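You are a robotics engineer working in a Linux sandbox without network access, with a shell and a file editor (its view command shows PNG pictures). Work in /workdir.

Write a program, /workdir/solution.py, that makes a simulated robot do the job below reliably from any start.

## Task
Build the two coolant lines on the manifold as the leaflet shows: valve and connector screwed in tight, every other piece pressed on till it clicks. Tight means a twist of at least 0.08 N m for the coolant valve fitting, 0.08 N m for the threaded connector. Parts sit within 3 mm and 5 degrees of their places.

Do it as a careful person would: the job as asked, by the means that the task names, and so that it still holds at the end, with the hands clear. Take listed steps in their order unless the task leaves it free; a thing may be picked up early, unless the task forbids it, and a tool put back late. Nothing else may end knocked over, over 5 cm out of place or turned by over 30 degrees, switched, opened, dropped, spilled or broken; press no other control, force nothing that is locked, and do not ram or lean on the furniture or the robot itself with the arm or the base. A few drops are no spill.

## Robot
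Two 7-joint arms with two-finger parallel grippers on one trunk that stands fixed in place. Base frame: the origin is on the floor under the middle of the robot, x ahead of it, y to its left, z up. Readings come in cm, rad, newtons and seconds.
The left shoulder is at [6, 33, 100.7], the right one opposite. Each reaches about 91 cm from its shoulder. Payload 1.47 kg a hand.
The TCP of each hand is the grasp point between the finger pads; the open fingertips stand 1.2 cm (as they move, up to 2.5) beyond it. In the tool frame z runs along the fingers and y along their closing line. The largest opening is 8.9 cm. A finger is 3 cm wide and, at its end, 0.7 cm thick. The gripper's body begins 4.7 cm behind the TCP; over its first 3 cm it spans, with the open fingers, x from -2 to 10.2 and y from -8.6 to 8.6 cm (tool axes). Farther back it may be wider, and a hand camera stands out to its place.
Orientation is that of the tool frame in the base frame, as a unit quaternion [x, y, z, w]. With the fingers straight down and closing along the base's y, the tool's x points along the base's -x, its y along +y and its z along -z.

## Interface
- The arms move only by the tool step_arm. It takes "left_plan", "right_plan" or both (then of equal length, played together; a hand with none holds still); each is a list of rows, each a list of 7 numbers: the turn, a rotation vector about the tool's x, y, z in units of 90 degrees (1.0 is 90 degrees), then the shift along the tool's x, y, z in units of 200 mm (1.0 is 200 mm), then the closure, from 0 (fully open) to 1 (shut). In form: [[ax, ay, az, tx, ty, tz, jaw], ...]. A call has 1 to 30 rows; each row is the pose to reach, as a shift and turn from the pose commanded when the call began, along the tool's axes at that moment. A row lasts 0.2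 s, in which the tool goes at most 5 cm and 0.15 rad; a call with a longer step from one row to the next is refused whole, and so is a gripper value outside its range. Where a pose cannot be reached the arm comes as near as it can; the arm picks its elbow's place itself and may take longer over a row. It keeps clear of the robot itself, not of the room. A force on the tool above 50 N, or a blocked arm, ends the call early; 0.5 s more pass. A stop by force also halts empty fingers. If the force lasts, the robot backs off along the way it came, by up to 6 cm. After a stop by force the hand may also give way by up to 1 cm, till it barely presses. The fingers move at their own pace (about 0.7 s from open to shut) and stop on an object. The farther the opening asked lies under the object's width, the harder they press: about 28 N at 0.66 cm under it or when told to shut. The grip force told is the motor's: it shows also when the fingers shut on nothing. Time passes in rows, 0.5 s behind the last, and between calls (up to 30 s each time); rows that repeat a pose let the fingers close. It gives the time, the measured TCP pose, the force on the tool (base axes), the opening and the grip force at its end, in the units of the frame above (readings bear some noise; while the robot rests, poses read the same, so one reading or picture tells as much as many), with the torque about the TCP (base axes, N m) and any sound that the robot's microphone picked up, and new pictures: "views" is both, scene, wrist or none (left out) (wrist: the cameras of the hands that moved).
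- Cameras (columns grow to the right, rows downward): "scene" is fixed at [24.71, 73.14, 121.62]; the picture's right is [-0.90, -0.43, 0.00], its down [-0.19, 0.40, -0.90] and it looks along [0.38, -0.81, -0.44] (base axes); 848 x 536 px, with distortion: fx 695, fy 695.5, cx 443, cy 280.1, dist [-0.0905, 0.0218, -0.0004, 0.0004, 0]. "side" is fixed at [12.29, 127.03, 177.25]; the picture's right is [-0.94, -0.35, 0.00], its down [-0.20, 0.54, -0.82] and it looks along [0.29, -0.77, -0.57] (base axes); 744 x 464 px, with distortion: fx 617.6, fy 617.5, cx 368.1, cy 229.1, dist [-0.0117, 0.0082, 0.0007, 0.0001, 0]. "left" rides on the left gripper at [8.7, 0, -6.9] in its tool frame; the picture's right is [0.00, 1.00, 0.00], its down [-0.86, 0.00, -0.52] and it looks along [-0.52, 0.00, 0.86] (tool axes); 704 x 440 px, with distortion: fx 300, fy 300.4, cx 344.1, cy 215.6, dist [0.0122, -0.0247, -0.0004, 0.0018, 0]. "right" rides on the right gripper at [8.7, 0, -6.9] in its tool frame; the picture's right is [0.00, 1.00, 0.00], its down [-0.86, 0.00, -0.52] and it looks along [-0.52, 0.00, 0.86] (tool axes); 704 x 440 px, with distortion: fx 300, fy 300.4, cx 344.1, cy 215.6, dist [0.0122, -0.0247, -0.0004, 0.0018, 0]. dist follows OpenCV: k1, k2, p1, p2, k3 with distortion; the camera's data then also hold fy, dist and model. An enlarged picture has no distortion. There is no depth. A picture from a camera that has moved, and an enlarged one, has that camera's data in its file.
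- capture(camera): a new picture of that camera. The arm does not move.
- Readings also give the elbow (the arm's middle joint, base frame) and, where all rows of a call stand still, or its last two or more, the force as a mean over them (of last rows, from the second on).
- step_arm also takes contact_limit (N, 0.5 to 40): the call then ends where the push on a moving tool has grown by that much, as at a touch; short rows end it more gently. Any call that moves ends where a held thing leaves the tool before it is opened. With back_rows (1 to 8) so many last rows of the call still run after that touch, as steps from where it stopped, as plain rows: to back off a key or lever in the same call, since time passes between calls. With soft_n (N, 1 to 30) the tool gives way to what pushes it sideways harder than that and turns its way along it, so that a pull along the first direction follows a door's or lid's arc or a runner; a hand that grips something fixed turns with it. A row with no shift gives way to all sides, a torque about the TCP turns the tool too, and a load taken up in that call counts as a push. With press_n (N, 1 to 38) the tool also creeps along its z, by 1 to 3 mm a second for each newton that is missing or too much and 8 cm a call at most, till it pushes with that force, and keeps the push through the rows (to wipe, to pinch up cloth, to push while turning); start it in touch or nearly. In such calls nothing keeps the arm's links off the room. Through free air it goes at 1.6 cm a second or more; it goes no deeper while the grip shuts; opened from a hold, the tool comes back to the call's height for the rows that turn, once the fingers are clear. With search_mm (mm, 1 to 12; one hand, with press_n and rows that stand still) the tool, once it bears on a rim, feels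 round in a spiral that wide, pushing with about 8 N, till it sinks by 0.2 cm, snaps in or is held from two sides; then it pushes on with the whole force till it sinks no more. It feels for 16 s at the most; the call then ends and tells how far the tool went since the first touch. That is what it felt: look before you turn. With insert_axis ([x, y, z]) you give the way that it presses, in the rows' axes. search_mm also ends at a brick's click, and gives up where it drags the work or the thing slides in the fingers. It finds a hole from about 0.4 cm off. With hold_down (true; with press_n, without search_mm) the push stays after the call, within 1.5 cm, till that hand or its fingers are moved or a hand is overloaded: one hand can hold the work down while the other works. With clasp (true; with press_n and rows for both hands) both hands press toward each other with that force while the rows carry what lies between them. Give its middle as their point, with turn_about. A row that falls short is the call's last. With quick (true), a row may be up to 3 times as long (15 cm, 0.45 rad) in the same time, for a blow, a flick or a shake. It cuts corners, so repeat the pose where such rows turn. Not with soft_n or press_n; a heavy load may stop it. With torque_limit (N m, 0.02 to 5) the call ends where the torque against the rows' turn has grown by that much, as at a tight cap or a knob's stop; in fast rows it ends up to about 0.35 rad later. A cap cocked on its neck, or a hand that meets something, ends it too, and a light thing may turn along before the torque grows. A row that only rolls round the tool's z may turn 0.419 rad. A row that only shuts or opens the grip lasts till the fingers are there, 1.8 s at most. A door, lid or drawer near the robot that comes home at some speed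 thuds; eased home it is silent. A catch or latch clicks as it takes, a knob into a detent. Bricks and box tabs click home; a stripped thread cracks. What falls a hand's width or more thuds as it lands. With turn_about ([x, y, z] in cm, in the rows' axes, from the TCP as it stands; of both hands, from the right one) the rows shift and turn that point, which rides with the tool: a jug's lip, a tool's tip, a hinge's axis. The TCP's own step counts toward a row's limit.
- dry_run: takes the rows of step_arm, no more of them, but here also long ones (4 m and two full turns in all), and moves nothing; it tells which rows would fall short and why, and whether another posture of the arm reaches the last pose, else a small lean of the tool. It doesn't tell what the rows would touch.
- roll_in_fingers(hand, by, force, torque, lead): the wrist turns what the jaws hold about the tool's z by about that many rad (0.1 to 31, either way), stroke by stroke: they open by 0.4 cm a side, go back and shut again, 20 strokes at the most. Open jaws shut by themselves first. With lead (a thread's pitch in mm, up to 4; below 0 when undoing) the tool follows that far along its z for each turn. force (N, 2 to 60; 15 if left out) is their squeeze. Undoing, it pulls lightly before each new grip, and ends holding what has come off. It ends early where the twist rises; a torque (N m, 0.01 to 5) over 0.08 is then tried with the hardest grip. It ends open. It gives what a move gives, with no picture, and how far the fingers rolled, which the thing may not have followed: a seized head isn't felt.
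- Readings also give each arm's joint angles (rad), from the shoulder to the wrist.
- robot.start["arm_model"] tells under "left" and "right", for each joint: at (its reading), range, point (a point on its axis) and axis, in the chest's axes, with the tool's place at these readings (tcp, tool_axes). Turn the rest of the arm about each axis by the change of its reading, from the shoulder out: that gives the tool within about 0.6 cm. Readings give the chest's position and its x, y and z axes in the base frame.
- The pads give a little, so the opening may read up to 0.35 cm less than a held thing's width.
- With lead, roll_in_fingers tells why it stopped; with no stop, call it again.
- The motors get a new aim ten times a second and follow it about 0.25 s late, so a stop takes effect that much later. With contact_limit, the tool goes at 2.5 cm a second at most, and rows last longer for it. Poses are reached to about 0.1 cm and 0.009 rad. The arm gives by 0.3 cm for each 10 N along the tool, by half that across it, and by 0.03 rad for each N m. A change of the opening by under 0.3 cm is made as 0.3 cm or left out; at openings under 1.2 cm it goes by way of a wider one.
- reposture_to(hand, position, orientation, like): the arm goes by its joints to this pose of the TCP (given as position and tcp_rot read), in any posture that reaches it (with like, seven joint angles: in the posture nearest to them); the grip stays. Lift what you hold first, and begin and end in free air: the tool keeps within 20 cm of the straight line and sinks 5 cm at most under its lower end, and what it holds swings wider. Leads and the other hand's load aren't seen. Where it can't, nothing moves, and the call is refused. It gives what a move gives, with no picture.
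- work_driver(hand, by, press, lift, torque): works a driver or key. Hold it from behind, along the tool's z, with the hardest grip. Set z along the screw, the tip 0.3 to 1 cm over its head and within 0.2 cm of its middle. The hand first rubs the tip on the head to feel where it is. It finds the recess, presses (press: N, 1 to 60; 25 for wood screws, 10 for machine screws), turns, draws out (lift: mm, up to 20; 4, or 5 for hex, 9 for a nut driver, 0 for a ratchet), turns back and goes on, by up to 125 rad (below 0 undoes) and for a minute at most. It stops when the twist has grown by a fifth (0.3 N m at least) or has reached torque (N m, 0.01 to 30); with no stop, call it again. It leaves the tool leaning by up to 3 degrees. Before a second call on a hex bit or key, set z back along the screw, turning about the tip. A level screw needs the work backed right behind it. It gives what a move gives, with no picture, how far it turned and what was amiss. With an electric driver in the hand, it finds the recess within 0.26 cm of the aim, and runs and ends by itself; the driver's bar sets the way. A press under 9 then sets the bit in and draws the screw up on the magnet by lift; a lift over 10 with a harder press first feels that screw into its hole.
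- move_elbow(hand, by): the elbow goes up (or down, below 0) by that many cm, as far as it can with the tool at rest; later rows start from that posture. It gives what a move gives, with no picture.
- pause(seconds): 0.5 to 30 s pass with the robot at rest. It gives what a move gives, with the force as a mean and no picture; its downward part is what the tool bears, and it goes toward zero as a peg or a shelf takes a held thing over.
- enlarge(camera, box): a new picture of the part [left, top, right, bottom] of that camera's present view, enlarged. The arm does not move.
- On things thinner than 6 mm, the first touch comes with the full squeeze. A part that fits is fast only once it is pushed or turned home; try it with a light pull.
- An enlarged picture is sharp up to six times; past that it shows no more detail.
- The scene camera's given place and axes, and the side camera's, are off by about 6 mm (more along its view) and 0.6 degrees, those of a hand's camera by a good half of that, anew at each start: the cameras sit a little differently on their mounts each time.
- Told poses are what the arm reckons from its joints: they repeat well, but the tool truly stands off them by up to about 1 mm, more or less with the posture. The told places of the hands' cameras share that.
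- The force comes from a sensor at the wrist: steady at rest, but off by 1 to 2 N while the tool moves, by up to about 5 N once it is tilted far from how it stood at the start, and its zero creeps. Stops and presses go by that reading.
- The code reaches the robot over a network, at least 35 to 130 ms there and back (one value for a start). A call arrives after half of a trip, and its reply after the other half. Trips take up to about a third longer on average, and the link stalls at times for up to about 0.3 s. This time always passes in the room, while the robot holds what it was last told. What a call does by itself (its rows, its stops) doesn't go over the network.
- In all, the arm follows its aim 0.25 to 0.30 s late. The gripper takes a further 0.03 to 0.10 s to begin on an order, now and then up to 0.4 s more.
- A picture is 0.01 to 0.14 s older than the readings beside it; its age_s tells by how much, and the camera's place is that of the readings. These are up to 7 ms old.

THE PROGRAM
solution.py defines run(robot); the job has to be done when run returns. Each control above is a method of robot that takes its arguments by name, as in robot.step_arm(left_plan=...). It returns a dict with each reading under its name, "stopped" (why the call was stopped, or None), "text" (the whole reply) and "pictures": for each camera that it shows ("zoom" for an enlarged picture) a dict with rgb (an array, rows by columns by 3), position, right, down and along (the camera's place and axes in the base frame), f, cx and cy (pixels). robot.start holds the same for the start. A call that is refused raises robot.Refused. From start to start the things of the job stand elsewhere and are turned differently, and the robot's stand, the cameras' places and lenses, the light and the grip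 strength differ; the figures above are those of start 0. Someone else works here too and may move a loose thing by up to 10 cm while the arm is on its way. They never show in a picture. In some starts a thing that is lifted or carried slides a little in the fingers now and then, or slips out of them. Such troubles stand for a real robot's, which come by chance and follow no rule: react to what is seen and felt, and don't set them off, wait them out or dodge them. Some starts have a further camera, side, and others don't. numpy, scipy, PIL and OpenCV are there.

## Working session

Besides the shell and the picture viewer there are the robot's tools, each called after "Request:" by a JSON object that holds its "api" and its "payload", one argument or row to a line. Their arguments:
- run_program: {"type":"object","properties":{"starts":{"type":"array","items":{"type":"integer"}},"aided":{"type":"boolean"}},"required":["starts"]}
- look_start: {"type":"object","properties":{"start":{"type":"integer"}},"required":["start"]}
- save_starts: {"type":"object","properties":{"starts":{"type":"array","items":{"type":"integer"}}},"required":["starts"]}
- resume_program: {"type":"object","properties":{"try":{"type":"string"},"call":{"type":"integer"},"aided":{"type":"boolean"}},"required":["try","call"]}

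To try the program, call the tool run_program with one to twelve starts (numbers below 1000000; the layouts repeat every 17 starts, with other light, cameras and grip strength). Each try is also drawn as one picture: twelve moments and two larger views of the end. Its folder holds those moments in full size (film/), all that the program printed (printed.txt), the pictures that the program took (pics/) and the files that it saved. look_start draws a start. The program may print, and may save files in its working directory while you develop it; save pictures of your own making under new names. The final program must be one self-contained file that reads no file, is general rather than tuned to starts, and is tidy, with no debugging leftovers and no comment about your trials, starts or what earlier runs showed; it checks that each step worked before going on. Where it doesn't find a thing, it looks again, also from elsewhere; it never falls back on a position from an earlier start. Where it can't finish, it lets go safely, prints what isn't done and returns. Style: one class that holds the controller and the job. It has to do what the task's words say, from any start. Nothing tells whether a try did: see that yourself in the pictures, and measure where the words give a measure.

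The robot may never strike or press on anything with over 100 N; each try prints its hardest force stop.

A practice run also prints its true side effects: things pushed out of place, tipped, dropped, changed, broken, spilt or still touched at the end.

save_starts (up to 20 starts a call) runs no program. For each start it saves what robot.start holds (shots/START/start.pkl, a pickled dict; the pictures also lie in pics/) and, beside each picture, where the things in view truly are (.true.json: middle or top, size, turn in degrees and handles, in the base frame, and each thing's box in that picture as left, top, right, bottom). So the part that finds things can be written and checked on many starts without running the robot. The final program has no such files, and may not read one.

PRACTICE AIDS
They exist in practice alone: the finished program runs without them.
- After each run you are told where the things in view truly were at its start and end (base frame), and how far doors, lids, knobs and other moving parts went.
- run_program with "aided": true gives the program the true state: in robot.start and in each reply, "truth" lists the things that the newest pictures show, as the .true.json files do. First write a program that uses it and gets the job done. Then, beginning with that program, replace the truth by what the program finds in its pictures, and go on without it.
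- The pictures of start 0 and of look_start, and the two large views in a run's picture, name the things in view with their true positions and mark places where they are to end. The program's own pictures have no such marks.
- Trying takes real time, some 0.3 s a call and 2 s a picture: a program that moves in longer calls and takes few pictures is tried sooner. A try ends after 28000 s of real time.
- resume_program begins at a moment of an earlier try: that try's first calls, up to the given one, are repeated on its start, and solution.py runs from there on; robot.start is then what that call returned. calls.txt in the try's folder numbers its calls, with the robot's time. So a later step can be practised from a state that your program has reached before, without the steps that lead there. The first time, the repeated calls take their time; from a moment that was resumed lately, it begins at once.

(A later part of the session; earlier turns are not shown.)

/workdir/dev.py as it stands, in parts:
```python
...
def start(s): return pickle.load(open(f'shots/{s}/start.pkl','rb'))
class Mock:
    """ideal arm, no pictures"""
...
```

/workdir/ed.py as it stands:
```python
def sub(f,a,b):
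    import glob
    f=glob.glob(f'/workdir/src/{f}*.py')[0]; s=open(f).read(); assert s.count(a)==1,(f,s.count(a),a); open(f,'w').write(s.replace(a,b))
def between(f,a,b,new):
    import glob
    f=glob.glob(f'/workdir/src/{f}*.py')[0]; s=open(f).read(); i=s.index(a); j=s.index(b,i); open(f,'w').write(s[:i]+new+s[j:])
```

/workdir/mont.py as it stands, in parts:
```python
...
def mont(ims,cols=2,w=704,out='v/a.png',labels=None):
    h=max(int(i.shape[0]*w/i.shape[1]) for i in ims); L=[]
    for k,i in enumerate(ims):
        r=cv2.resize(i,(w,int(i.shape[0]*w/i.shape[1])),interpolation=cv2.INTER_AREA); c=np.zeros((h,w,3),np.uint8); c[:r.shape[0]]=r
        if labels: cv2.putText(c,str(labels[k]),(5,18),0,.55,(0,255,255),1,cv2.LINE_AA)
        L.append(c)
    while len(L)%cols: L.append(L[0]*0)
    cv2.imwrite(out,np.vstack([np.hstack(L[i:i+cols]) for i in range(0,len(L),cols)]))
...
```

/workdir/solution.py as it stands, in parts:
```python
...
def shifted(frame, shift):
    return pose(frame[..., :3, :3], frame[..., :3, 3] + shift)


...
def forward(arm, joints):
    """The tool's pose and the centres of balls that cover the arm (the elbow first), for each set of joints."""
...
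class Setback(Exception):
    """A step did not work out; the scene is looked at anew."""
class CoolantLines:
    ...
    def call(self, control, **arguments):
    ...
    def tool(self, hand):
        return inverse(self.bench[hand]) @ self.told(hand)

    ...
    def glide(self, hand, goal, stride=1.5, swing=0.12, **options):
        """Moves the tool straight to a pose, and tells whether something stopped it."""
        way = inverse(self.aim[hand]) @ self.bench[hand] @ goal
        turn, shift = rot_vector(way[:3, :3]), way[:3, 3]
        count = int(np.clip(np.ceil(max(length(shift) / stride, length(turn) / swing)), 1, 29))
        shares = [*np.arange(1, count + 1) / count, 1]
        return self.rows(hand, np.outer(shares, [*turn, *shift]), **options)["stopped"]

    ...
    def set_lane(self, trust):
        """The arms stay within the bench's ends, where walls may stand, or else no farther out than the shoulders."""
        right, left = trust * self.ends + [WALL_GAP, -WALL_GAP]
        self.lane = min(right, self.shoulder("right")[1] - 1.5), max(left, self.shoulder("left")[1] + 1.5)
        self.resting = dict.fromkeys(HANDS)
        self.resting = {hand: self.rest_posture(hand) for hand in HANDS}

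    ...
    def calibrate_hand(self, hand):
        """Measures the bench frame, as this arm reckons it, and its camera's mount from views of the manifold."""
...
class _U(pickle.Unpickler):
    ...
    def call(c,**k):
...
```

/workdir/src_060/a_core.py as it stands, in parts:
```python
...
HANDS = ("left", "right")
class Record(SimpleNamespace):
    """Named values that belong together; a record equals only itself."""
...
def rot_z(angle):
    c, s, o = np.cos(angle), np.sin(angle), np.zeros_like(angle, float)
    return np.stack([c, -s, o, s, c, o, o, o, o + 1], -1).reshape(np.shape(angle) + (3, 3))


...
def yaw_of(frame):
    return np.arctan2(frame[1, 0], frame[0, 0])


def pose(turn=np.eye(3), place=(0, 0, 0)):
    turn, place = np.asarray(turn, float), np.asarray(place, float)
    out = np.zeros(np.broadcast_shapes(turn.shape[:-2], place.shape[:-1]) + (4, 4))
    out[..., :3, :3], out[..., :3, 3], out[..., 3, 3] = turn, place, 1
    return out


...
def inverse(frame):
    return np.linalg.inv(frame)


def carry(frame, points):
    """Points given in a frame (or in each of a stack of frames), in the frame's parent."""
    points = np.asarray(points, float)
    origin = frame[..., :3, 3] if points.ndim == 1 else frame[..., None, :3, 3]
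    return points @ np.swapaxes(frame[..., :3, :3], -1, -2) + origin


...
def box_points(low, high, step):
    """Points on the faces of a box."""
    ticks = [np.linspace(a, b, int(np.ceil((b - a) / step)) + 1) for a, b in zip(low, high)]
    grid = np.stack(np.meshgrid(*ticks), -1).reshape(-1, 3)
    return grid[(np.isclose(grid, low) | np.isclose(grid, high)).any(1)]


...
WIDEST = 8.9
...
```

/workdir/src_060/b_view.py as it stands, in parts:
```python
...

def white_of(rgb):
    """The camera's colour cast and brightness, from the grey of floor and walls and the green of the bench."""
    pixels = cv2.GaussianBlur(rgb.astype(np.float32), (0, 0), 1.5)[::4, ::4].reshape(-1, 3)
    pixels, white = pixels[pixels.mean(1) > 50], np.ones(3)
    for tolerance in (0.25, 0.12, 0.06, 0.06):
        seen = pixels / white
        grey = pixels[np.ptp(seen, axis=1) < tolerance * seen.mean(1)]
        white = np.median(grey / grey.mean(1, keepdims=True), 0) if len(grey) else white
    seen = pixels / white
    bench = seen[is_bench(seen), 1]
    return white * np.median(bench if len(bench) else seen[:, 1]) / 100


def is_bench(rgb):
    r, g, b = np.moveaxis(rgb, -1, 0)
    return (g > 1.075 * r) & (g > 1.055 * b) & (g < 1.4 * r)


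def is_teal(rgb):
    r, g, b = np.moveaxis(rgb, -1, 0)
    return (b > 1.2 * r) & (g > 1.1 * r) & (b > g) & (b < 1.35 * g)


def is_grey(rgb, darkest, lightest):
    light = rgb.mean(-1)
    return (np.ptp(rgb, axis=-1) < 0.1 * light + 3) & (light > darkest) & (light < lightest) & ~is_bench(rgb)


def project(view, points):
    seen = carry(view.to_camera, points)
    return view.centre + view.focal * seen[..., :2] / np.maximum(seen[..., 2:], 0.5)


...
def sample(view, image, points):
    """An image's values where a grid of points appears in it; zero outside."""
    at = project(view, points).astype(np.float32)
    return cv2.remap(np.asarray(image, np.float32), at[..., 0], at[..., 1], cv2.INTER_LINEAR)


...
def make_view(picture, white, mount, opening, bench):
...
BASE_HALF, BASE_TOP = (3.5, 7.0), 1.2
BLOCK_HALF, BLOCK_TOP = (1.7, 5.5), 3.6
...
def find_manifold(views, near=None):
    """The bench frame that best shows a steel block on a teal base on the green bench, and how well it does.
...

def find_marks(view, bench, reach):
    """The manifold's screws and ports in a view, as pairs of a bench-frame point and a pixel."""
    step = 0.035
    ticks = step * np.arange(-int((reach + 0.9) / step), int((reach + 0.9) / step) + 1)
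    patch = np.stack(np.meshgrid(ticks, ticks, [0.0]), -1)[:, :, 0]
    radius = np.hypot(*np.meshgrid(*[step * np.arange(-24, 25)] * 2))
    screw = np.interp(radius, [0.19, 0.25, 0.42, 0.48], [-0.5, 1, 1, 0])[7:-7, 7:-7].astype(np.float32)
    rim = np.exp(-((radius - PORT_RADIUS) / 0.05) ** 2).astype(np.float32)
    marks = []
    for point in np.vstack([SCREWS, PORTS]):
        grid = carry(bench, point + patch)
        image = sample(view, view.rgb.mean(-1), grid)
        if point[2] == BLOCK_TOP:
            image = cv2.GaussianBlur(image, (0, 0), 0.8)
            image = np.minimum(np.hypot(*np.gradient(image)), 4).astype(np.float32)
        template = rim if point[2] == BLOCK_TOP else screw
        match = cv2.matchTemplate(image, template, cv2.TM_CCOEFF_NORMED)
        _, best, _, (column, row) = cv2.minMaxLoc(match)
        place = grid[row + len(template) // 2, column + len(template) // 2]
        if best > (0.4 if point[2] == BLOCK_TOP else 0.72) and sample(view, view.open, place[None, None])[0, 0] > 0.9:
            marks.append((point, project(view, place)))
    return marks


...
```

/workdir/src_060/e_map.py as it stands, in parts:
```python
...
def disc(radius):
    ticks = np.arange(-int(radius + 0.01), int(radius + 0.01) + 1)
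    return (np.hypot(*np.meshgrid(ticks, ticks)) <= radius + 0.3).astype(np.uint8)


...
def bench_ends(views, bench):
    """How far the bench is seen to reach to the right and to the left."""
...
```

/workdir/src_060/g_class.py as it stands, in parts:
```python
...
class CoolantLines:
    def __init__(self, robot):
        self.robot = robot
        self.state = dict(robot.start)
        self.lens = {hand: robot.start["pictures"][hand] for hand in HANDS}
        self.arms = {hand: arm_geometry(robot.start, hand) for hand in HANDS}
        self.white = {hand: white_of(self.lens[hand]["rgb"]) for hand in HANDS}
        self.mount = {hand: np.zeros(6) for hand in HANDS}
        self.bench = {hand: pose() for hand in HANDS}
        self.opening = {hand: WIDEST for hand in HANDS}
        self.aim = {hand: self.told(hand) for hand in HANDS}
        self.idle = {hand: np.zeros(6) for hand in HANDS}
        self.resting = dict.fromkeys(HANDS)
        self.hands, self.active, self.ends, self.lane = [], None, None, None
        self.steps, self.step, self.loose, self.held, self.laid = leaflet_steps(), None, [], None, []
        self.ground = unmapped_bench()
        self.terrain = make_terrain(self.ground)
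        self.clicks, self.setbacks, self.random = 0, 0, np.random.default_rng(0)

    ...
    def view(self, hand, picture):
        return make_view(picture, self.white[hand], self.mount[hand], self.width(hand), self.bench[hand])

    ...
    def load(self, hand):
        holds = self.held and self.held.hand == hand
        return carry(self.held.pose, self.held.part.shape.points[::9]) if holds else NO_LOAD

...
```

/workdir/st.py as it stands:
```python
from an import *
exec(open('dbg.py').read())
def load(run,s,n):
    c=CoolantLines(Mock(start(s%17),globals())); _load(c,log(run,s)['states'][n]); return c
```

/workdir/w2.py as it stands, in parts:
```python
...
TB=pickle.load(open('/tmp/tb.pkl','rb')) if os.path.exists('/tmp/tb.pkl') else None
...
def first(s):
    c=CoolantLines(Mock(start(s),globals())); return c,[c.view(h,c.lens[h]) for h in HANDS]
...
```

```bash
cd /workdir; python - <<'EOF'
from ed import *
between('b','def white_of(rgb):','def is_bench(rgb):','''def white_of(view):
    """The camera's colour cast and brightness, from the grey of fingers and walls and the green of the bench."""
    white = np.median(view.soft[cv2.erode((~view.open).astype(np.uint8), disc(14)) > 0], 0)
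    pixels = cv2.GaussianBlur(view.rgb, (0, 0), 1.5)[::4, ::4].reshape(-1, 3)
    pixels = pixels[pixels.mean(1) > 50]
    for _ in range(3):
        seen = pixels / white
        grey = pixels[np.ptp(seen, axis=1) < 0.06 * seen.mean(1)]
        white = np.median(grey / grey.mean(1, keepdims=True), 0) if len(grey) else white
    seen = pixels / white
    bench = seen[is_bench(seen), 1]
    return white * np.median(bench if len(bench) else seen[:, 1]) / 100


''')
sub('g','''        self.white = {hand: white_of(self.lens[hand]["rgb"]) for hand in HANDS}
''','''        self.white = {hand: white_of(make_view(self.lens[hand], 1, np.zeros(6), WIDEST, pose())) for hand in HANDS}
''')
EOF
cat > w3.py <<'EOF'
from w2 import *
exec(open('src_060/b_view.py').read().split('def is_bench')[0].replace('white_of','old_white'))
for s in sorted(int(x) for x in os.listdir('shots')):
    c=CoolantLines(Mock(start(s),globals()))
    r=[c.white[h]/old_white(c.lens[h]['rgb']) for h in HANDS]
    if abs(np.array(r)-1).max()>0.012: print(s,r)
ims=[]
for s in(32,20,15,10):
    c,views=first(s)
    for v in views:
        p=project(v,carry(TB[s%17],2*Z)).astype(int); x0,y0=max(0,p[0]-70),max(0,p[1]-45)
        im=np.clip(v.soft*1.5,0,255).astype(np.uint8)[:,:,::-1]; m=np.stack([is_teal(v.soft),is_bench(v.soft),is_grey(v.soft,85,300)],-1).astype(np.uint8)*200*v.open[...,None]
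        ims+=[cv2.resize(a[y0:y0+90,x0:x0+140],(350,225),interpolation=0) for a in(im,m.astype(np.uint8))]
        print(s,np.median(sample(v,v.soft,carry(TB[s%17],box_points((-1.3,-5.1,BLOCK_TOP),(1.3,5.1,BLOCK_TOP),1.5))[None])[0],0))
mont(ims,4,350)
EOF
python w3.py
```

```text
20 [array([1.19 , 0.99 , 1.123], dtype=float32), array([0.996, 0.996, 0.996], dtype=float32)]
32 [100.221  95.202  87.608]
32 [103.063 100.303  99.868]
20 [109.965 112.301 110.574]
20 [133.206 132.294 131.238]
15 [50.517 48.672 40.405]
15 [133.913 132.128 128.416]
10 [122.174 119.261 116.683]
10 [78.369 82.558 79.933]
```

View /workdir/v/a.png

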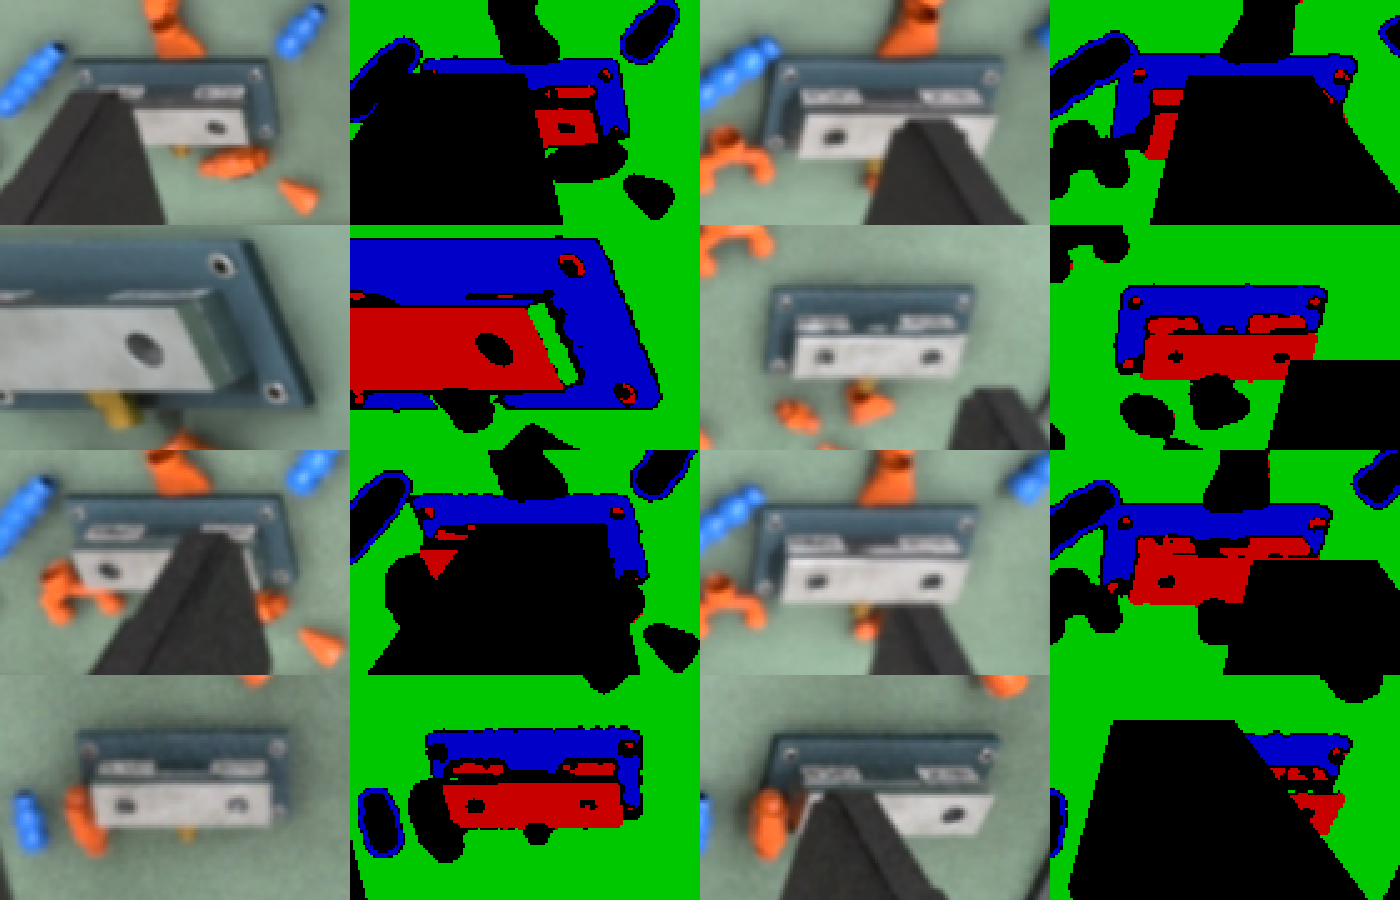

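```bash
cd /workdir; python - <<'EOF'
from ed import *
sub('b','''def find_marks(view, bench, reach):''','''def squared_to_edge(views, bench):
    """A rough bench frame, turned about its origin till its y runs along the bench's front edge."""
    strip = np.stack(np.meshgrid(np.arange(-24, -5, 0.25), np.arange(-30.0, 50.0), [0.0]), -1)[:, :, 0]
    maps = [(is_bench(view.soft) & view.open, view.open) for view in views]

    def sharpness(frame):
        total = 0.0
        for view, images in zip(views, maps):
            green, seen = (sample(view, image, carry(frame, strip)) for image in images)
            total += ((green[:, 3:] - green[:, :-3]) * seen[:, :-3]).sum(0).max()
        return total

    return max(bench @ pose(rot_z(np.radians(np.arange(-12, 12.1, 0.5)))), key=sharpness)


def find_marks(view, bench, reach):''')
EOF
cat > w4.py <<'EOF'
from w2 import *
def two(s):
    c,views=first(s); b,sc=find_manifold(views); T=TB[s%17]; t=time.process_time(); b2=squared_to_edge(views,b); t=time.process_time()-t
    ends=bench_ends(views,b2)
    for v in views:
        m=np.zeros(v.open.shape,np.uint8); cv2.fillConvexPoly(m,cv2.convexHull(project(v,carry(T,box_points((-4,-8,0),(4,8,4),20))).astype(np.int32)),1); v.open&=m==0
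    f,fs=find_manifold(views)
    return f"{s:2d} sc{sc:.2f} false{fs:.2f} yaw{np.degrees(yaw_of(inverse(T)@b)):5.1f} ->{np.degrees(yaw_of(inverse(T)@b2)):5.1f} {ends} t{t:.1f}"
if __name__=='__main__':
    with Pool(2) as p:
        R=p.map(two,sorted(int(x) for x in os.listdir('shots')))
    for i in range(0,len(R),2): print(' | '.join(R[i:i+2]))
EOF
export OMP_NUM_THREADS=1 OPENBLAS_NUM_THREADS=1; python w4.py
```

```text
 0 sc0.55 false0.39 yaw  0.1 ->  0.6 [-52.  76.] t0.1 |  1 sc0.53 false0.43 yaw  3.3 -> -0.2 [-53.  74.] t0.1
 2 sc0.55 false0.46 yaw  7.3 -> -0.2 [-54.  76.] t0.1 |  3 sc0.62 false0.42 yaw  0.6 -> -0.4 [-52.  74.] t0.1
 4 sc0.58 false0.44 yaw -1.4 ->  0.1 [-43.  74.] t0.1 |  5 sc0.56 false0.39 yaw -0.4 ->  0.1 [-53.  74.] t0.1
 6 sc0.59 false0.51 yaw  1.1 ->  0.1 [-44.  75.] t0.1 |  7 sc0.65 false0.47 yaw -1.5 ->  0.0 [-35.  75.] t0.1
 8 sc0.57 false0.38 yaw -0.5 -> -0.5 [-52.  75.] t0.1 |  9 sc0.62 false0.42 yaw  0.1 ->  2.1 [-44.  73.] t0.1
10 sc0.55 false0.44 yaw -0.6 ->  0.4 [-54.  77.] t0.1 | 11 sc0.60 false0.40 yaw  4.4 -> -0.1 [-53.  74.] t0.1
12 sc0.58 false0.39 yaw -2.4 -> -0.4 [-53.  75.] t0.1 | 13 sc0.60 false0.42 yaw  2.4 -> -0.6 [-54.  75.] t0.1
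14 sc0.54 false0.42 yaw  5.0 -> -0.0 [-55.  74.] t0.1 | 15 sc0.55 false0.41 yaw -1.9 -> -0.4 [-53.  75.] t0.2
16 sc0.58 false0.40 yaw -2.7 -> -0.2 [-53.  76.] t0.1 | 20 sc0.67 false0.43 yaw  2.3 -> -0.2 [-52.  74.] t0.1
32 sc0.50 false0.38 yaw -0.1 -> -0.1 [-52.  73.] t0.1 | 35 sc0.54 false0.43 yaw  2.5 -> -0.0 [-52.  74.] t0.1
43 sc0.62 false0.47 yaw  3.9 ->  1.9 [-35.  74.] t0.1 | 44 sc0.53 false0.45 yaw -2.3 -> -0.3 [-42.  76.] t0.1
45 sc0.59 false0.41 yaw  3.9 ->  0.4 [-54.  75.] t0.1 | 46 sc0.60 false0.39 yaw  1.4 -> -0.1 [-52.  74.] t0.1
47 sc0.60 false0.42 yaw -0.3 -> -0.3 [-53.  75.] t0.1 | 48 sc0.54 false0.43 yaw  1.6 ->  0.1 [-53.  75.] t0.1
49 sc0.51 false0.43 yaw -1.0 -> -0.5 [-53.  75.] t0.1 | 50 sc0.60 false0.42 yaw -1.4 -> -0.4 [-52.  74.] t0.1
51 sc0.59 false0.44 yaw -1.3 -> -0.3 [-54.  73.] t0.1 | 52 sc0.54 false0.43 yaw -1.3 -> -0.3 [-54.  73.] t0.1
53 sc0.55 false0.40 yaw  1.5 -> -0.5 [-52.  73.] t0.1 | 54 sc0.61 false0.40 yaw -0.0 -> -0.0 [-54.  77.] t0.1
55 sc0.60 false0.42 yaw -0.4 ->  0.1 [-35.  74.] t0.1 | 56 sc0.56 false0.40 yaw  3.4 -> -0.1 [-52.  73.] t0.1
57 sc0.59 false0.48 yaw  0.9 ->  0.4 [-35.  73.] t0.1 | 58 sc0.68 false0.45 yaw  0.9 ->  0.4 [-35.  75.] t0.1
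59 sc0.58 false0.41 yaw  1.2 -> -0.8 [-53.  76.] t0.1
```

```bash
cd /workdir; python - <<'EOF'
from ed import *
between('g','    def find_bench(self):','    def calibrate_hand(self, hand):','''    def roll_and_look(self, hand):
        """A view with the hand a little higher and its wrist rolled on toward the middle of its range."""
        joints = self.joints(hand)
        before, after = forward(self.arms[hand], [joints, joints - np.copysign(0.4, joints[6]) * np.eye(7)[6]])[0]
        self.glide(hand, shifted(self.tool(hand) @ inverse(before) @ after, 1.5 * Z), contact_limit=8)
        return self.view(hand, self.call("capture", camera=hand)["pictures"][hand])

    def find_bench(self):
        """Finds the manifold in views from both hands, turned so that the fingers do not hide it in all of them."""
        views = [self.view(hand, self.lens[hand]) for hand in HANDS]
        for looks in (2, 2):
            views += [self.roll_and_look(hand) for hand in HANDS * looks]
            bench, score = find_manifold(views)
            if score > 0.45:
                bench = squared_to_edge(views, bench)
                self.bench, self.ends = {hand: bench for hand in HANDS}, bench_ends(views, bench)
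                self.set_lane(0.88)
                return
        raise Setback("the manifold is not to be seen")

''')
EOF
cat src/*.py > solution.py; cat >> solution.py <<'EOF'

def run(robot):
    import pickle
    c=CoolantLines(robot); views=[c.view(h,c.lens[h]) for h in HANDS]
    views+=[c.roll_and_look(h) for h in HANDS*4]
    pickle.dump([{k:v for k,v in vars(w).items()} for w in views],open('views.pkl','wb'))
EOF
grep -n "def find_bench" -A3 solution.py | head -3
```

```text
1621:    def find_bench(self):
1622-        """Finds the manifold in views from both hands, turned so that the fingers do not hide it in all of them."""
1623-        views = [self.view(hand, self.lens[hand]) for hand in HANDS]
```

Request:
{"api": "run_program", "payload": {
  "starts": [32,20,6,7,2,49,44,10],
  "aided": true
}}

```text
start 32: the program ran to its end; ended at 14 s after 16 calls; force stops 0; side effects: none; picture: runs/062_start32/film.png
truly, at the start (base frame, cm): coolant valve fitting middle [73.4, 8.6, 72.9], turned 13.0 degrees; threaded connector middle [57.6, 6.1, 73.0], turned -122.0 degrees; short hose piece middle [60.2, 15.2, 73.0], turned 141.0 degrees; two-way branch middle [71.5, -3.6, 72.9], turned 104.0 degrees; round nozzle middle [76.7, 12.8, 72.8], turned -167.0 degrees; round nozzle middle [75.0, -26.6, 72.8], turned 41.0 degrees; long hose piece middle [64.6, -4.8, 73.0], turned -135.0 degrees; flat nozzle middle [61.3, 6.0, 72.8], turned 95.0 degrees; hose board middle [67.0, -17.3, 73.0], turned -90.0 degrees; spares box middle [67.0, -32.8, 74.2], turned 4.0 degrees; knurled chuck nut middle [63.2, 41.7, 74.3], turned -90.0 degrees
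truly, at the end (base frame, cm): coolant valve fitting middle [73.4, 8.6, 72.9], turned 13.0 degrees; threaded connector middle [57.6, 6.1, 73.0], turned -122.0 degrees; short hose piece middle [60.2, 15.2, 73.0], turned 141.0 degrees; two-way branch middle [71.5, -3.6, 72.9], turned 104.0 degrees; round nozzle middle [76.7, 12.8, 72.8], turned -167.0 degrees; round nozzle middle [75.0, -26.6, 72.8], turned 41.0 degrees; long hose piece middle [64.6, -4.8, 73.0], turned -135.0 degrees; flat nozzle middle [61.3, 6.0, 72.8], turned 95.0 degrees; hose board middle [67.0, -17.3, 73.0], turned -90.0 degrees; spares box middle [67.0, -32.8, 74.2], turned 4.0 degrees

start 20: the program ran to its end; ended at 14 s after 16 calls; force stops 0; side effects: none; picture: runs/062_start20/film.png
truly, at the start (base frame, cm): coolant valve fitting middle [73.9, 11.1, 72.9], turned -41.0 degrees; threaded connector middle [69.7, -14.0, 73.0], turned 147.0 degrees; short hose piece middle [53.5, 13.8, 73.0], turned 158.0 degrees; two-way branch middle [54.1, -20.4, 72.9], turned 113.0 degrees; round nozzle middle [74.5, -10.4, 72.8], turned -81.0 degrees; round nozzle middle [71.8, -22.2, 72.8], turned 173.0 degrees; long hose piece middle [63.1, -35.0, 74.0], turned 167.0 degrees; flat nozzle middle [68.7, -8.8, 72.8], turned 119.0 degrees; long steel blank middle [70.6, 26.7, 77.2], turned -90.0 degrees; knurled chuck nut middle [58.2, 26.7, 74.3], turned -90.0 degrees; depth stop middle [64.8, 26.7, 74.5], turned -90.0 degrees; chuck parts board middle [64.0, 26.7, 73.2], turned -90.0 degrees; hose board middle [64.2, 12.3, 73.0], turned -100.0 degrees; collet chuck leaflet middle [87.7, 42.7, 86.7], turned -90.0 degrees; coolant line leaflet middle [87.4, -6.7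, 86.7], turned -92.0 degrees; hose board middle [61.3, -33.7, 73.0], turned -102.0 degrees
truly, at the end (base frame, cm): coolant valve fitting middle [73.9, 11.1, 72.9], turned -41.0 degrees; threaded connector middle [69.7, -14.0, 73.0], turned 147.0 degrees; short hose piece middle [53.5, 13.8, 73.0], turned 158.0 degrees; two-way branch middle [54.1, -20.4, 72.9], turned 113.0 degrees; round nozzle middle [74.5, -10.4, 72.8], turned -81.0 degrees; round nozzle middle [71.8, -22.2, 72.8], turned 173.0 degrees; long hose piece middle [63.1, -35.0, 74.0], turned 167.0 degrees; flat nozzle middle [68.7, -8.8, 72.8], turned 119.0 degrees; long steel blank middle [70.6, 26.7, 77.2], turned -90.0 degrees; knurled chuck nut middle [58.2, 26.7, 74.3], turned -90.0 degrees; depth stop middle [64.8, 26.7, 74.5], turned -90.0 degrees; chuck parts board middle [64.0, 26.7, 73.2], turned -90.0 degrees; hose board middle [64.2, 12.3, 73.0], turned -100.0 degrees; collet chuck leaflet middle [87.7, 42.7, 86.7], turned -90.0 degrees; coolant line leaflet middle [87.4, -6.7, 86.7], turned -92.0 degrees

start 6: the program ran to its end; ended at 14 s after 16 calls; force stops 0; side effects: none; picture: runs/062_start6/film.png
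truly, at the start (base frame, cm): coolant valve fitting middle [53.2, -23.7, 72.9], turned -142.0 degrees; threaded connector middle [42.0, -65.1, 73.0], turned -131.0 degrees; short hose piece middle [55.4, -42.8, 73.0], turned 41.0 degrees; two-way branch middle [57.5, -37.6, 73.1], turned 132.0 degrees; round nozzle middle [62.1, -26.5, 72.8], turned 33.0 degrees; round nozzle middle [37.2, -45.2, 73.8], turned 67.0 degrees; long hose piece middle [24.5, -51.0, 73.0], turned 32.0 degrees; flat nozzle middle [43.2, -36.9, 72.9], turned 127.0 degrees; hose board middle [39.5, -49.2, 73.0], turned -138.0 degrees; spares box middle [24.2, -63.5, 74.2], turned -41.0 degrees; spares box middle [33.1, -73.0, 74.2], turned -47.0 degrees; knurled chuck nut middle [74.2, -8.1, 74.3], turned -135.0 degrees; hose board middle [69.0, -20.6, 73.0], turned -136.0 degrees; coolant line leaflet middle [67.9, -51.1, 86.7], turned -138.0 degrees; spares box middle [18.6, -70.6, 74.2], turned -48.0 degrees; spares box middle [27.3, -79.5, 74.2], turned -42.0 degrees
truly, at the end (base frame, cm): coolant valve fitting middle [53.2, -23.7, 72.9], turned -142.0 degrees; threaded connector middle [42.0, -65.1, 73.0], turned -131.0 degrees; short hose piece middle [55.4, -42.8, 73.0], turned 41.0 degrees; two-way branch middle [57.5, -37.6, 73.1], turned 132.0 degrees; round nozzle middle [62.1, -26.5, 72.8], turned 33.0 degrees; round nozzle middle [37.2, -45.2, 73.8], turned 67.0 degrees; long hose piece middle [24.5, -51.0, 73.0], turned 32.0 degrees; flat nozzle middle [43.2, -36.9, 72.9], turned 127.0 degrees; hose board middle [39.5, -49.2, 73.0], turned -138.0 degrees; spares box middle [24.2, -63.5, 74.2], turned -41.0 degrees; spares box middle [33.1, -73.0, 74.2], turned -47.0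 degrees; knurled chuck nut middle [74.2, -8.1, 74.3], turned -135.0 degrees; hose board middle [69.0, -20.6, 73.0], turned -136.0 degrees; coolant line leaflet middle [67.9, -51.1, 86.7], turned -138.0 degrees

start 7: the program ran to its end; ended at 15 s after 16 calls; force stops 0; side effects: none; picture: runs/062_start7/film.png
truly, at the start (base frame, cm): coolant valve fitting middle [60.4, -43.7, 72.9], turned 101.0 degrees; threaded connector middle [64.4, -31.4, 73.0], turned 99.0 degrees; short hose piece middle [72.8, -13.3, 73.0], turned 37.0 degrees; two-way branch middle [60.0, -29.2, 72.9], turned -100.0 degrees; round nozzle middle [73.0, -30.8, 72.8], turned 15.0 degrees; round nozzle middle [46.6, -54.7, 73.8], turned 39.0 degrees; long hose piece middle [50.3, -50.1, 73.5], turned 120.0 degrees; flat nozzle middle [52.3, -20.7, 72.8], turned -139.0 degrees; hose board middle [44.8, -57.1, 73.0], turned -131.0 degrees; coolant line leaflet middle [70.5, -54.5, 86.7], turned -135.0 degrees; hose board middle [67.0, -20.7, 73.0], turned -135.0 degrees; spares box middle [24.2, -63.5, 74.2], turned -41.0 degrees; knurled chuck nut middle [74.2, -8.1, 74.3], turned -135.0 degrees; spares box middle [33.1, -73.0, 74.2], turned -47.0 degrees; depth stop middle [78.8, -12.8, 74.5], turned -135.0 degrees
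truly, at the end (base frame, cm): coolant valve fitting middle [60.4, -43.7, 72.9], turned 101.0 degrees; threaded connector middle [64.4, -31.4, 73.0], turned 99.0 degrees; short hose piece middle [72.8, -13.3, 73.0], turned 37.0 degrees; two-way branch middle [60.0, -29.2, 72.9], turned -100.0 degrees; round nozzle middle [73.0, -30.8, 72.8], turned 15.0 degrees; round nozzle middle [46.6, -54.7, 73.8], turned 39.0 degrees; long hose piece middle [50.3, -50.1, 73.5], turned 120.0 degrees; flat nozzle middle [52.3, -20.7, 72.8], turned -139.0 degrees; hose board middle [44.8, -57.1, 73.0], turned -131.0 degrees; coolant line leaflet middle [70.5, -54.5, 86.7], turned -135.0 degrees; hose board middle [67.0, -20.7, 73.0], turned -135.0 degrees

start 2: the program ran to its end; ended at 14 s after 16 calls; force stops 0; side effects: none; picture: runs/062_start2/film.png
truly, at the start (base frame, cm): coolant valve fitting middle [74.0, 21.5, 72.9], turned -178.0 degrees; threaded connector middle [56.1, -3.8, 73.0], turned -156.0 degrees; short hose piece middle [62.5, -9.6, 73.0], turned -134.0 degrees; two-way branch middle [67.1, 5.6, 73.2], turned -179.0 degrees; round nozzle middle [50.4, -7.4, 72.8], turned -168.0 degrees; round nozzle middle [60.7, -21.9, 73.8], turned 33.0 degrees; long hose piece middle [74.2, -14.6, 73.0], turned -159.0 degrees; flat nozzle middle [71.9, -7.4, 72.8], turned 49.0 degrees; knurled chuck nut middle [58.2, 36.7, 74.3], turned -90.0 degrees; hose board middle [62.0, 22.7, 73.0], turned -90.0 degrees; depth stop middle [64.8, 36.7, 74.5], turned -90.0 degrees; chuck parts board middle [64.0, 36.7, 73.2], turned -90.0 degrees; long steel blank middle [70.6, 36.7, 77.2], turned -90.0 degrees; hose board middle [60.0, -20.5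, 73.0], turned -93.0 degrees
truly, at the end (base frame, cm): coolant valve fitting middle [74.0, 21.5, 72.9], turned -178.0 degrees; threaded connector middle [56.1, -3.8, 73.0], turned -156.0 degrees; short hose piece middle [62.5, -9.6, 73.0], turned -134.0 degrees; two-way branch middle [67.1, 5.6, 73.2], turned -179.0 degrees; round nozzle middle [50.4, -7.4, 72.8], turned -168.0 degrees; round nozzle middle [60.7, -21.9, 73.8], turned 33.0 degrees; long hose piece middle [74.2, -14.6, 73.0], turned -159.0 degrees; flat nozzle middle [71.9, -7.4, 72.8], turned 49.0 degrees; knurled chuck nut middle [58.2, 36.7, 74.3], turned -90.0 degrees; hose board middle [62.0, 22.7, 73.0], turned -90.0 degrees; depth stop middle [64.8, 36.7, 74.5], turned -90.0 degrees; chuck parts board middle [64.0, 36.7, 73.2], turned -90.0 degrees; long steel blank middle [70.6, 36.7, 77.2], turned -90.0 degrees

start 49: the program ran to its end; ended at 14 s after 16 calls; force stops 0; side effects: none; picture: runs/062_start49/film.png
truly, at the start (base frame, cm): coolant valve fitting middle [73.4, 8.6, 72.9], turned 13.0 degrees; threaded connector middle [57.6, 6.1, 73.0], turned -122.0 degrees; short hose piece middle [60.2, 15.2, 73.0], turned 141.0 degrees; two-way branch middle [71.5, -3.6, 72.9], turned 104.0 degrees; round nozzle middle [76.7, 12.8, 72.8], turned -167.0 degrees; round nozzle middle [75.0, -26.6, 72.8], turned 41.0 degrees; long hose piece middle [64.6, -4.8, 73.0], turned -135.0 degrees; flat nozzle middle [61.3, 6.0, 72.8], turned 95.0 degrees; hose board middle [67.0, -17.3, 73.0], turned -90.0 degrees; spares box middle [67.0, -32.8, 74.2], turned 4.0 degrees; spares box middle [68.0, -41.8, 74.2], turned -3.0 degrees; spares box middle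 [80.0, -33.3, 74.2], turned -2.0 degrees; spares box middle [80.5, -42.0, 74.2], turned 3.0 degrees; coolant line leaflet middle [89.0, 2.6, 86.7], turned -88.0 degrees; hose board middle [67.0, 27.7, 73.0], turned -90.0 degrees; spares box middle [92.5, -37.8, 74.2], turned -88.0 degrees
truly, at the end (base frame, cm): coolant valve fitting middle [73.4, 8.6, 72.9], turned 13.0 degrees; threaded connector middle [57.6, 6.1, 73.0], turned -122.0 degrees; short hose piece middle [60.2, 15.2, 73.0], turned 141.0 degrees; two-way branch middle [71.5, -3.6, 72.9], turned 104.0 degrees; round nozzle middle [76.7, 12.8, 72.8], turned -167.0 degrees; round nozzle middle [75.0, -26.6, 72.8], turned 41.0 degrees; long hose piece middle [64.6, -4.8, 73.0], turned -135.0 degrees; flat nozzle middle [61.3, 6.0, 72.8], turned 95.0 degrees; hose board middle [67.0, -17.3, 73.0], turned -90.0 degrees; spares box middle [67.0, -32.8, 74.2], turned 4.0 degrees; spares box middle [68.0, -41.8, 74.2], turned -3.0 degrees; spares box middle [80.0, -33.3, 74.2], turned -2.0 degrees; spares box middle [80.5, -42.0, 74.2], turned 3.0 degrees; coolant line leaflet middle [89.0, 2.6, 86.7], turned -88.0 degrees

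start 44: the program ran to its end; ended at 15 s after 16 calls; force stops 0; side effects: none; picture: runs/062_start44/film.png
truly, at the start (base frame, cm): coolant valve fitting middle [69.5, -1.0, 73.9], turned 99.0 degrees; threaded connector middle [73.9, -15.6, 73.0], turned -20.0 degrees; short hose piece middle [70.2, -5.8, 73.0], turned -179.0 degrees; two-way branch middle [82.6, 21.5, 73.1], turned -77.0 degrees; round nozzle middle [57.8, 9.5, 72.8], turned -179.0 degrees; round nozzle middle [78.3, -18.9, 72.8], turned -81.0 degrees; long hose piece middle [67.4, -26.8, 73.0], turned -121.0 degrees; flat nozzle middle [79.5, -12.5, 72.8], turned -120.0 degrees; knurled chuck nut middle [63.2, 41.7, 74.3], turned -90.0 degrees; hose board middle [65.0, -16.5, 73.0], turned -87.0 degrees; hose board middle [74.2, 26.3, 73.0], turned -86.0 degrees; spares box middle [67.0, -32.8, 74.2], turned 4.0 degrees; depth stop middle [69.8, 41.7, 74.5], turned -90.0 degrees
truly, at the end (base frame, cm): coolant valve fitting middle [69.5, -1.0, 73.9], turned 99.0 degrees; threaded connector middle [73.9, -15.6, 73.0], turned -20.0 degrees; short hose piece middle [70.2, -5.8, 73.0], turned -179.0 degrees; two-way branch middle [82.6, 21.5, 73.1], turned -77.0 degrees; round nozzle middle [57.8, 9.5, 72.8], turned -179.0 degrees; round nozzle middle [78.3, -18.9, 72.8], turned -81.0 degrees; long hose piece middle [67.4, -26.8, 73.0], turned -121.0 degrees; flat nozzle middle [79.5, -12.5, 72.8], turned -120.0 degrees

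start 10: the program ran to its end; ended at 15 s after 16 calls; force stops 0; side effects: none; picture: runs/062_start10/film.png
truly, at the start (base frame, cm): coolant valve fitting middle [69.5, -1.0, 73.9], turned 99.0 degrees; threaded connector middle [73.9, -15.6, 73.0], turned -20.0 degrees; short hose piece middle [70.2, -5.8, 73.0], turned -179.0 degrees; two-way branch middle [82.6, 21.5, 73.1], turned -77.0 degrees; round nozzle middle [57.8, 9.5, 72.8], turned -179.0 degrees; round nozzle middle [78.3, -18.9, 72.8], turned -81.0 degrees; long hose piece middle [67.4, -26.8, 73.0], turned -121.0 degrees; flat nozzle middle [79.5, -12.5, 72.8], turned -120.0 degrees; hose board middle [65.0, -16.5, 73.0], turned -87.0 degrees; spares box middle [67.0, -32.8, 74.2], turned 4.0 degrees; spares box middle [68.0, -41.8, 74.2], turned -3.0 degrees
truly, at the end (base frame, cm): coolant valve fitting middle [69.5, -1.0, 73.9], turned 99.0 degrees; threaded connector middle [73.9, -15.6, 73.0], turned -20.0 degrees; short hose piece middle [70.2, -5.8, 73.0], turned -179.0 degrees; two-way branch middle [82.6, 21.5, 73.1], turned -77.0 degrees; round nozzle middle [57.8, 9.5, 72.8], turned -179.0 degrees; round nozzle middle [78.3, -18.9, 72.8], turned -81.0 degrees; long hose piece middle [67.4, -26.8, 73.0], turned -121.0 degrees; flat nozzle middle [79.5, -12.5, 72.8], turned -120.0 degrees; hose board middle [65.0, -16.5, 73.0], turned -87.0 degrees; spares box middle [67.0, -32.8, 74.2], turned 4.0 degrees
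```

```bash
cd /workdir; ls -d runs/061* runs/062* | head -20; cat > w5.py <<'EOF'
from w2 import *
def two(s):
    out=f"{s:2d}"
    for n in(6,10):
        views=[Record(**v) for v in pickle.load(open(f'runs/062_start{s}/views.pkl','rb'))][:n]; T=TB[s%17]; t=time.process_time()
        b,sc=find_manifold(views); b2=squared_to_edge(views,b); t=time.process_time()-t; e=inverse(T)@b2
        ends=bench_ends(views,b2)
        for v in views:
            m=np.zeros(v.open.shape,np.uint8); cv2.fillConvexPoly(m,cv2.convexHull(project(v,carry(T,box_points((-4,-8,0),(4,8,4),20))).astype(np.int32)),1); v.open=v.open&(m==0)
        f,fs=find_manifold(views)
        out+=f" | sc{sc:.2f} false{fs:.2f}@{(inverse(T)@f)[:3,3].round()} e{e[:3,3].round(1)} yaw{np.degrees(yaw_of(e)):4.1f} {ends} t{t:.0f}"
    return out
if __name__=='__main__':
    with Pool(2) as p:
        for r in p.map(two,[32,20,6,7,2,49,44,10]): print(r)
EOF
export OMP_NUM_THREADS=1 OPENBLAS_NUM_THREADS=1; python w5.py
```

```text
runs/062_start10
runs/062_start2
runs/062_start20
runs/062_start32
runs/062_start44
runs/062_start49
runs/062_start6
runs/062_start7
32 | sc0.58 false0.47@[-2. 54.  0.] e[-0.7 -0.   0.9] yaw-0.2 [-52.  73.] t6 | sc0.58 false0.48@[-1. 54. -0.] e[-0.5 -0.   0.9] yaw-0.1 [-52.  73.] t17
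20 | sc0.71 false0.46@[21. 48.  2.] e[-0.  -0.7  0.2] yaw-0.0 [-52.  75.] t7 | sc0.72 false0.48@[21. 48.  2.] e[-0.  -0.7  0. ] yaw-0.0 [-52.  76.] t17
 6 | sc0.65 false0.56@[-4. 53.  1.] e[-0.   0.3  0.1] yaw-0.1 [-44.  78.] t6 | sc0.67 false0.57@[-4. 53.  1.] e[0.  0.2 0.1] yaw 0.0 [-48.  78.] t14
 7 | sc0.72 false0.53@[-4. 54.  1.] e[-0.3 -0.3  0.5] yaw-0.1 [-34.  76.] t6 | sc0.75 false0.53@[-4. 54.  1.] e[-0.2 -0.2  0.1] yaw-0.1 [-37.  76.] t14
 2 | sc0.62 false0.49@[ 0. 57. -4.] e[ 0.3 -0.  -0.6] yaw-0.1 [-53.  76.] t6 | sc0.64 false0.52@[-3. 53.  2.] e[ 0.1 -0.  -0.6] yaw-0.2 [-53.  76.] t17
49 | sc0.57 false0.48@[-1. 56. -2.] e[-0.8 -0.2  0.7] yaw-0.3 [-52.  74.] t7 | sc0.57 false0.50@[-1. 56. -2.] e[ 0.4 -0.8 -1.1] yaw-0.6 [-53.  77.] t16
44 | sc0.62 false0.49@[-2. 54. -0.] e[-0.4  0.4 -0.4] yaw-0.0 [-53.  75.] t7 | sc0.65 false0.52@[-3. 53.  1.] e[-0.4  0.4 -0.4] yaw-0.0 [-53.  75.] t13
10 | sc0.60 false0.50@[-1. 57. -3.] e[ 0.3  0.3 -0.2] yaw 0.4 [-53.  74.] t6 | sc0.62 false0.53@[-4. 52.  2.] e[ 0.3  0.4 -0.2] yaw 0.3 [-54.  75.] t14ls: cannot access 'runs/061*': No such file or directory
```

```bash
cd /workdir; cat > w6.py <<'EOF'
from w2 import *
def comps(views,F):
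    def outline(half,height):
        p=box_points((-half[0],-half[1],-9),(half[0],half[1],9),1.5); return p[p[:,2]==0]+height*Z
    marks=[box_points((-1.3,-5.1,BLOCK_TOP),(1.3,5.1,BLOCK_TOP),1.5),outline((3.0,6.6),BASE_TOP),outline((4.4,7.9),0)]
    out=[]
    for i,p in enumerate(marks):
        P=carry(F,p)[None]
        out.append(sum(sample(v,(is_grey(v.soft,85,300),is_teal(v.soft),is_bench(v.soft))[i]&v.open,P).mean() for v in views)/(sum(sample(v,v.open,P).mean() for v in views)+0.3))
    return np.round(out,2)
def two(s):
    views=[Record(**v) for v in pickle.load(open(f'runs/062_start{s}/views.pkl','rb'))][:6]; T=TB[s%17]
    b,sc=find_manifold(views); a=comps(views,b)
    for v in views:
        m=np.zeros(v.open.shape,np.uint8); cv2.fillConvexPoly(m,cv2.convexHull(project(v,carry(T,box_points((-4,-8,0),(4,8,4),20))).astype(np.int32)),1); v.open=v.open&(m==0)
    f,fs=find_manifold(views)
    return f"{s} {sc:.2f} {a} {fs:.2f} {comps(views,f)}"
if __name__=='__main__':
    with Pool(2) as p:
        for r in p.map(two,[32,20,6,7,2,49,44,10]): print(r)
EOF
export OMP_NUM_THREADS=1 OPENBLAS_NUM_THREADS=1; python w6.py
```

```text
32 0.58 [0.78 0.57 0.49] 0.47 [0.37 0.47 0.65]
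20 0.71 [0.84 0.57 0.78] 0.46 [0.8  0.4  0.31]
6 0.65 [0.85 0.55 0.63] 0.56 [0.46 0.54 0.73]
7 0.72 [0.85 0.59 0.79] 0.53 [0.47 0.49 0.71]
2 0.62 [0.82 0.52 0.6 ] 0.49 [0.4  0.5  0.59]
49 0.57 [0.75 0.48 0.54] 0.48 [0.46 0.42 0.61]
44 0.62 [0.86 0.51 0.61] 0.49 [0.48 0.43 0.63]
10 0.60 [0.82 0.46 0.63] 0.50 [0.44 0.49 0.61]
```

```bash
cd /workdir; sed -n '/    def route(self/,/    def go_along/p' src_058/g_class.py; python - <<'EOF'
from st import *
c=load(60,27,994); a=c.arms['left']; print(a.sign,a.straight,a.limits,c.arms['right'].sign)
EOF
```

```text
    def route(self, hand, begin, end):
        """Postures from one toward another that keep clear of everything."""
        arm, ends = self.arms[hand], np.array([begin, end])
        tools = self.arm_places(hand, ends)[0]
        arm_room, hand_room = min(-1, self.arm_room(hand, ends).min() - 0.5), min(1.5, self.hand_room(hand, tools).min() - 0.3)
        for places, shares in self.courses(hand, begin, end, hand_room):
            way = in_strides(arm, homing(arm, begin, end, carry(self.bench[hand], places), shares))[1:]
            taken = self.arm_places(hand, way)[0]
            if (max(apart(taken[-1], tools[1])) < 0.03 and self.hand_room(hand, taken).min() > hand_room
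                    and self.arm_room(hand, way).min() > arm_room):
                return way
        return None

    def waypoints(self, hand, joints):
        """Postures by way of which an arm may get to one that it cannot go to directly."""
        halfway = self.arm_places(hand, (self.joints(hand) + joints) / 2)[0]
        tools = [self.above(hand, tool, least) for tool, least in ((self.tool(hand), 0), (halfway, 0), (halfway, 8))]
        for pitch, ahead, beside in product((0.5, 0.0, 1.0), (-9, 2), (0.5, 0.0, 0.9)):
            tools.append(pose(rot_y(-pitch) @ TOOL_DOWN, (ahead, beside * self.shoulder(hand)[1], 27)))
        return (found.joints for found in (self.posture(hand, tool, joints) for tool in tools) if found)

    def way_to(self, hand, joints, tried):
        """A route to a posture, or else to a waypoint not yet tried from which there is one; with its goal."""
        def arrives(way):
            return way is not None and abs(way[-1] - joints)[:4].max() < 1.2

        way = self.route(hand, self.joints(hand), joints)
        if arrives(way):
            return way, joints
        for via in self.waypoints(hand, joints):
            way = None if any(abs(via - old).max() < 0.2 for old in tried) else self.route(hand, self.joints(hand), via)
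            begin = None if way is None else self.swivel(hand, way[-1], via)[1]
            if way is not None and abs(begin - self.joints(hand)).max() > 0.1 and arrives(self.route(hand, begin, joints)):
                return way, via
        raise Setback("no clear way for the arm")

    def travel(self, hand, joints):
        """Takes the arm to a posture through free air."""
        tried = []
        for _ in range(7):
            way, goal = self.way_to(hand, joints, tried)
            if self.go_along(hand, way):
                self.bring_elbow(hand, goal)
                tried.append(goal)
                taken, meant = strain(self.arms[hand], np.array([self.joints(hand), joints]))
                if goal is joints and (abs(self.joints(hand) - joints)[4:].max() < 1.5 or taken < meant + 1):
                    return
        raise Setback("the arm does not take the posture")

    def go_along(self, hand, way):
[-1.  1. -1.  1. -1.  1. -1.] 0.3998561893055126 [[-3.054 -2.025 -3.054 -0.052 -3.054 -1.658 -3.054]
 [ 3.054  2.059  3.054  3.159  3.054  3.107  3.054]] [1. 1. 1. 1. 1. 1. 1.]
```

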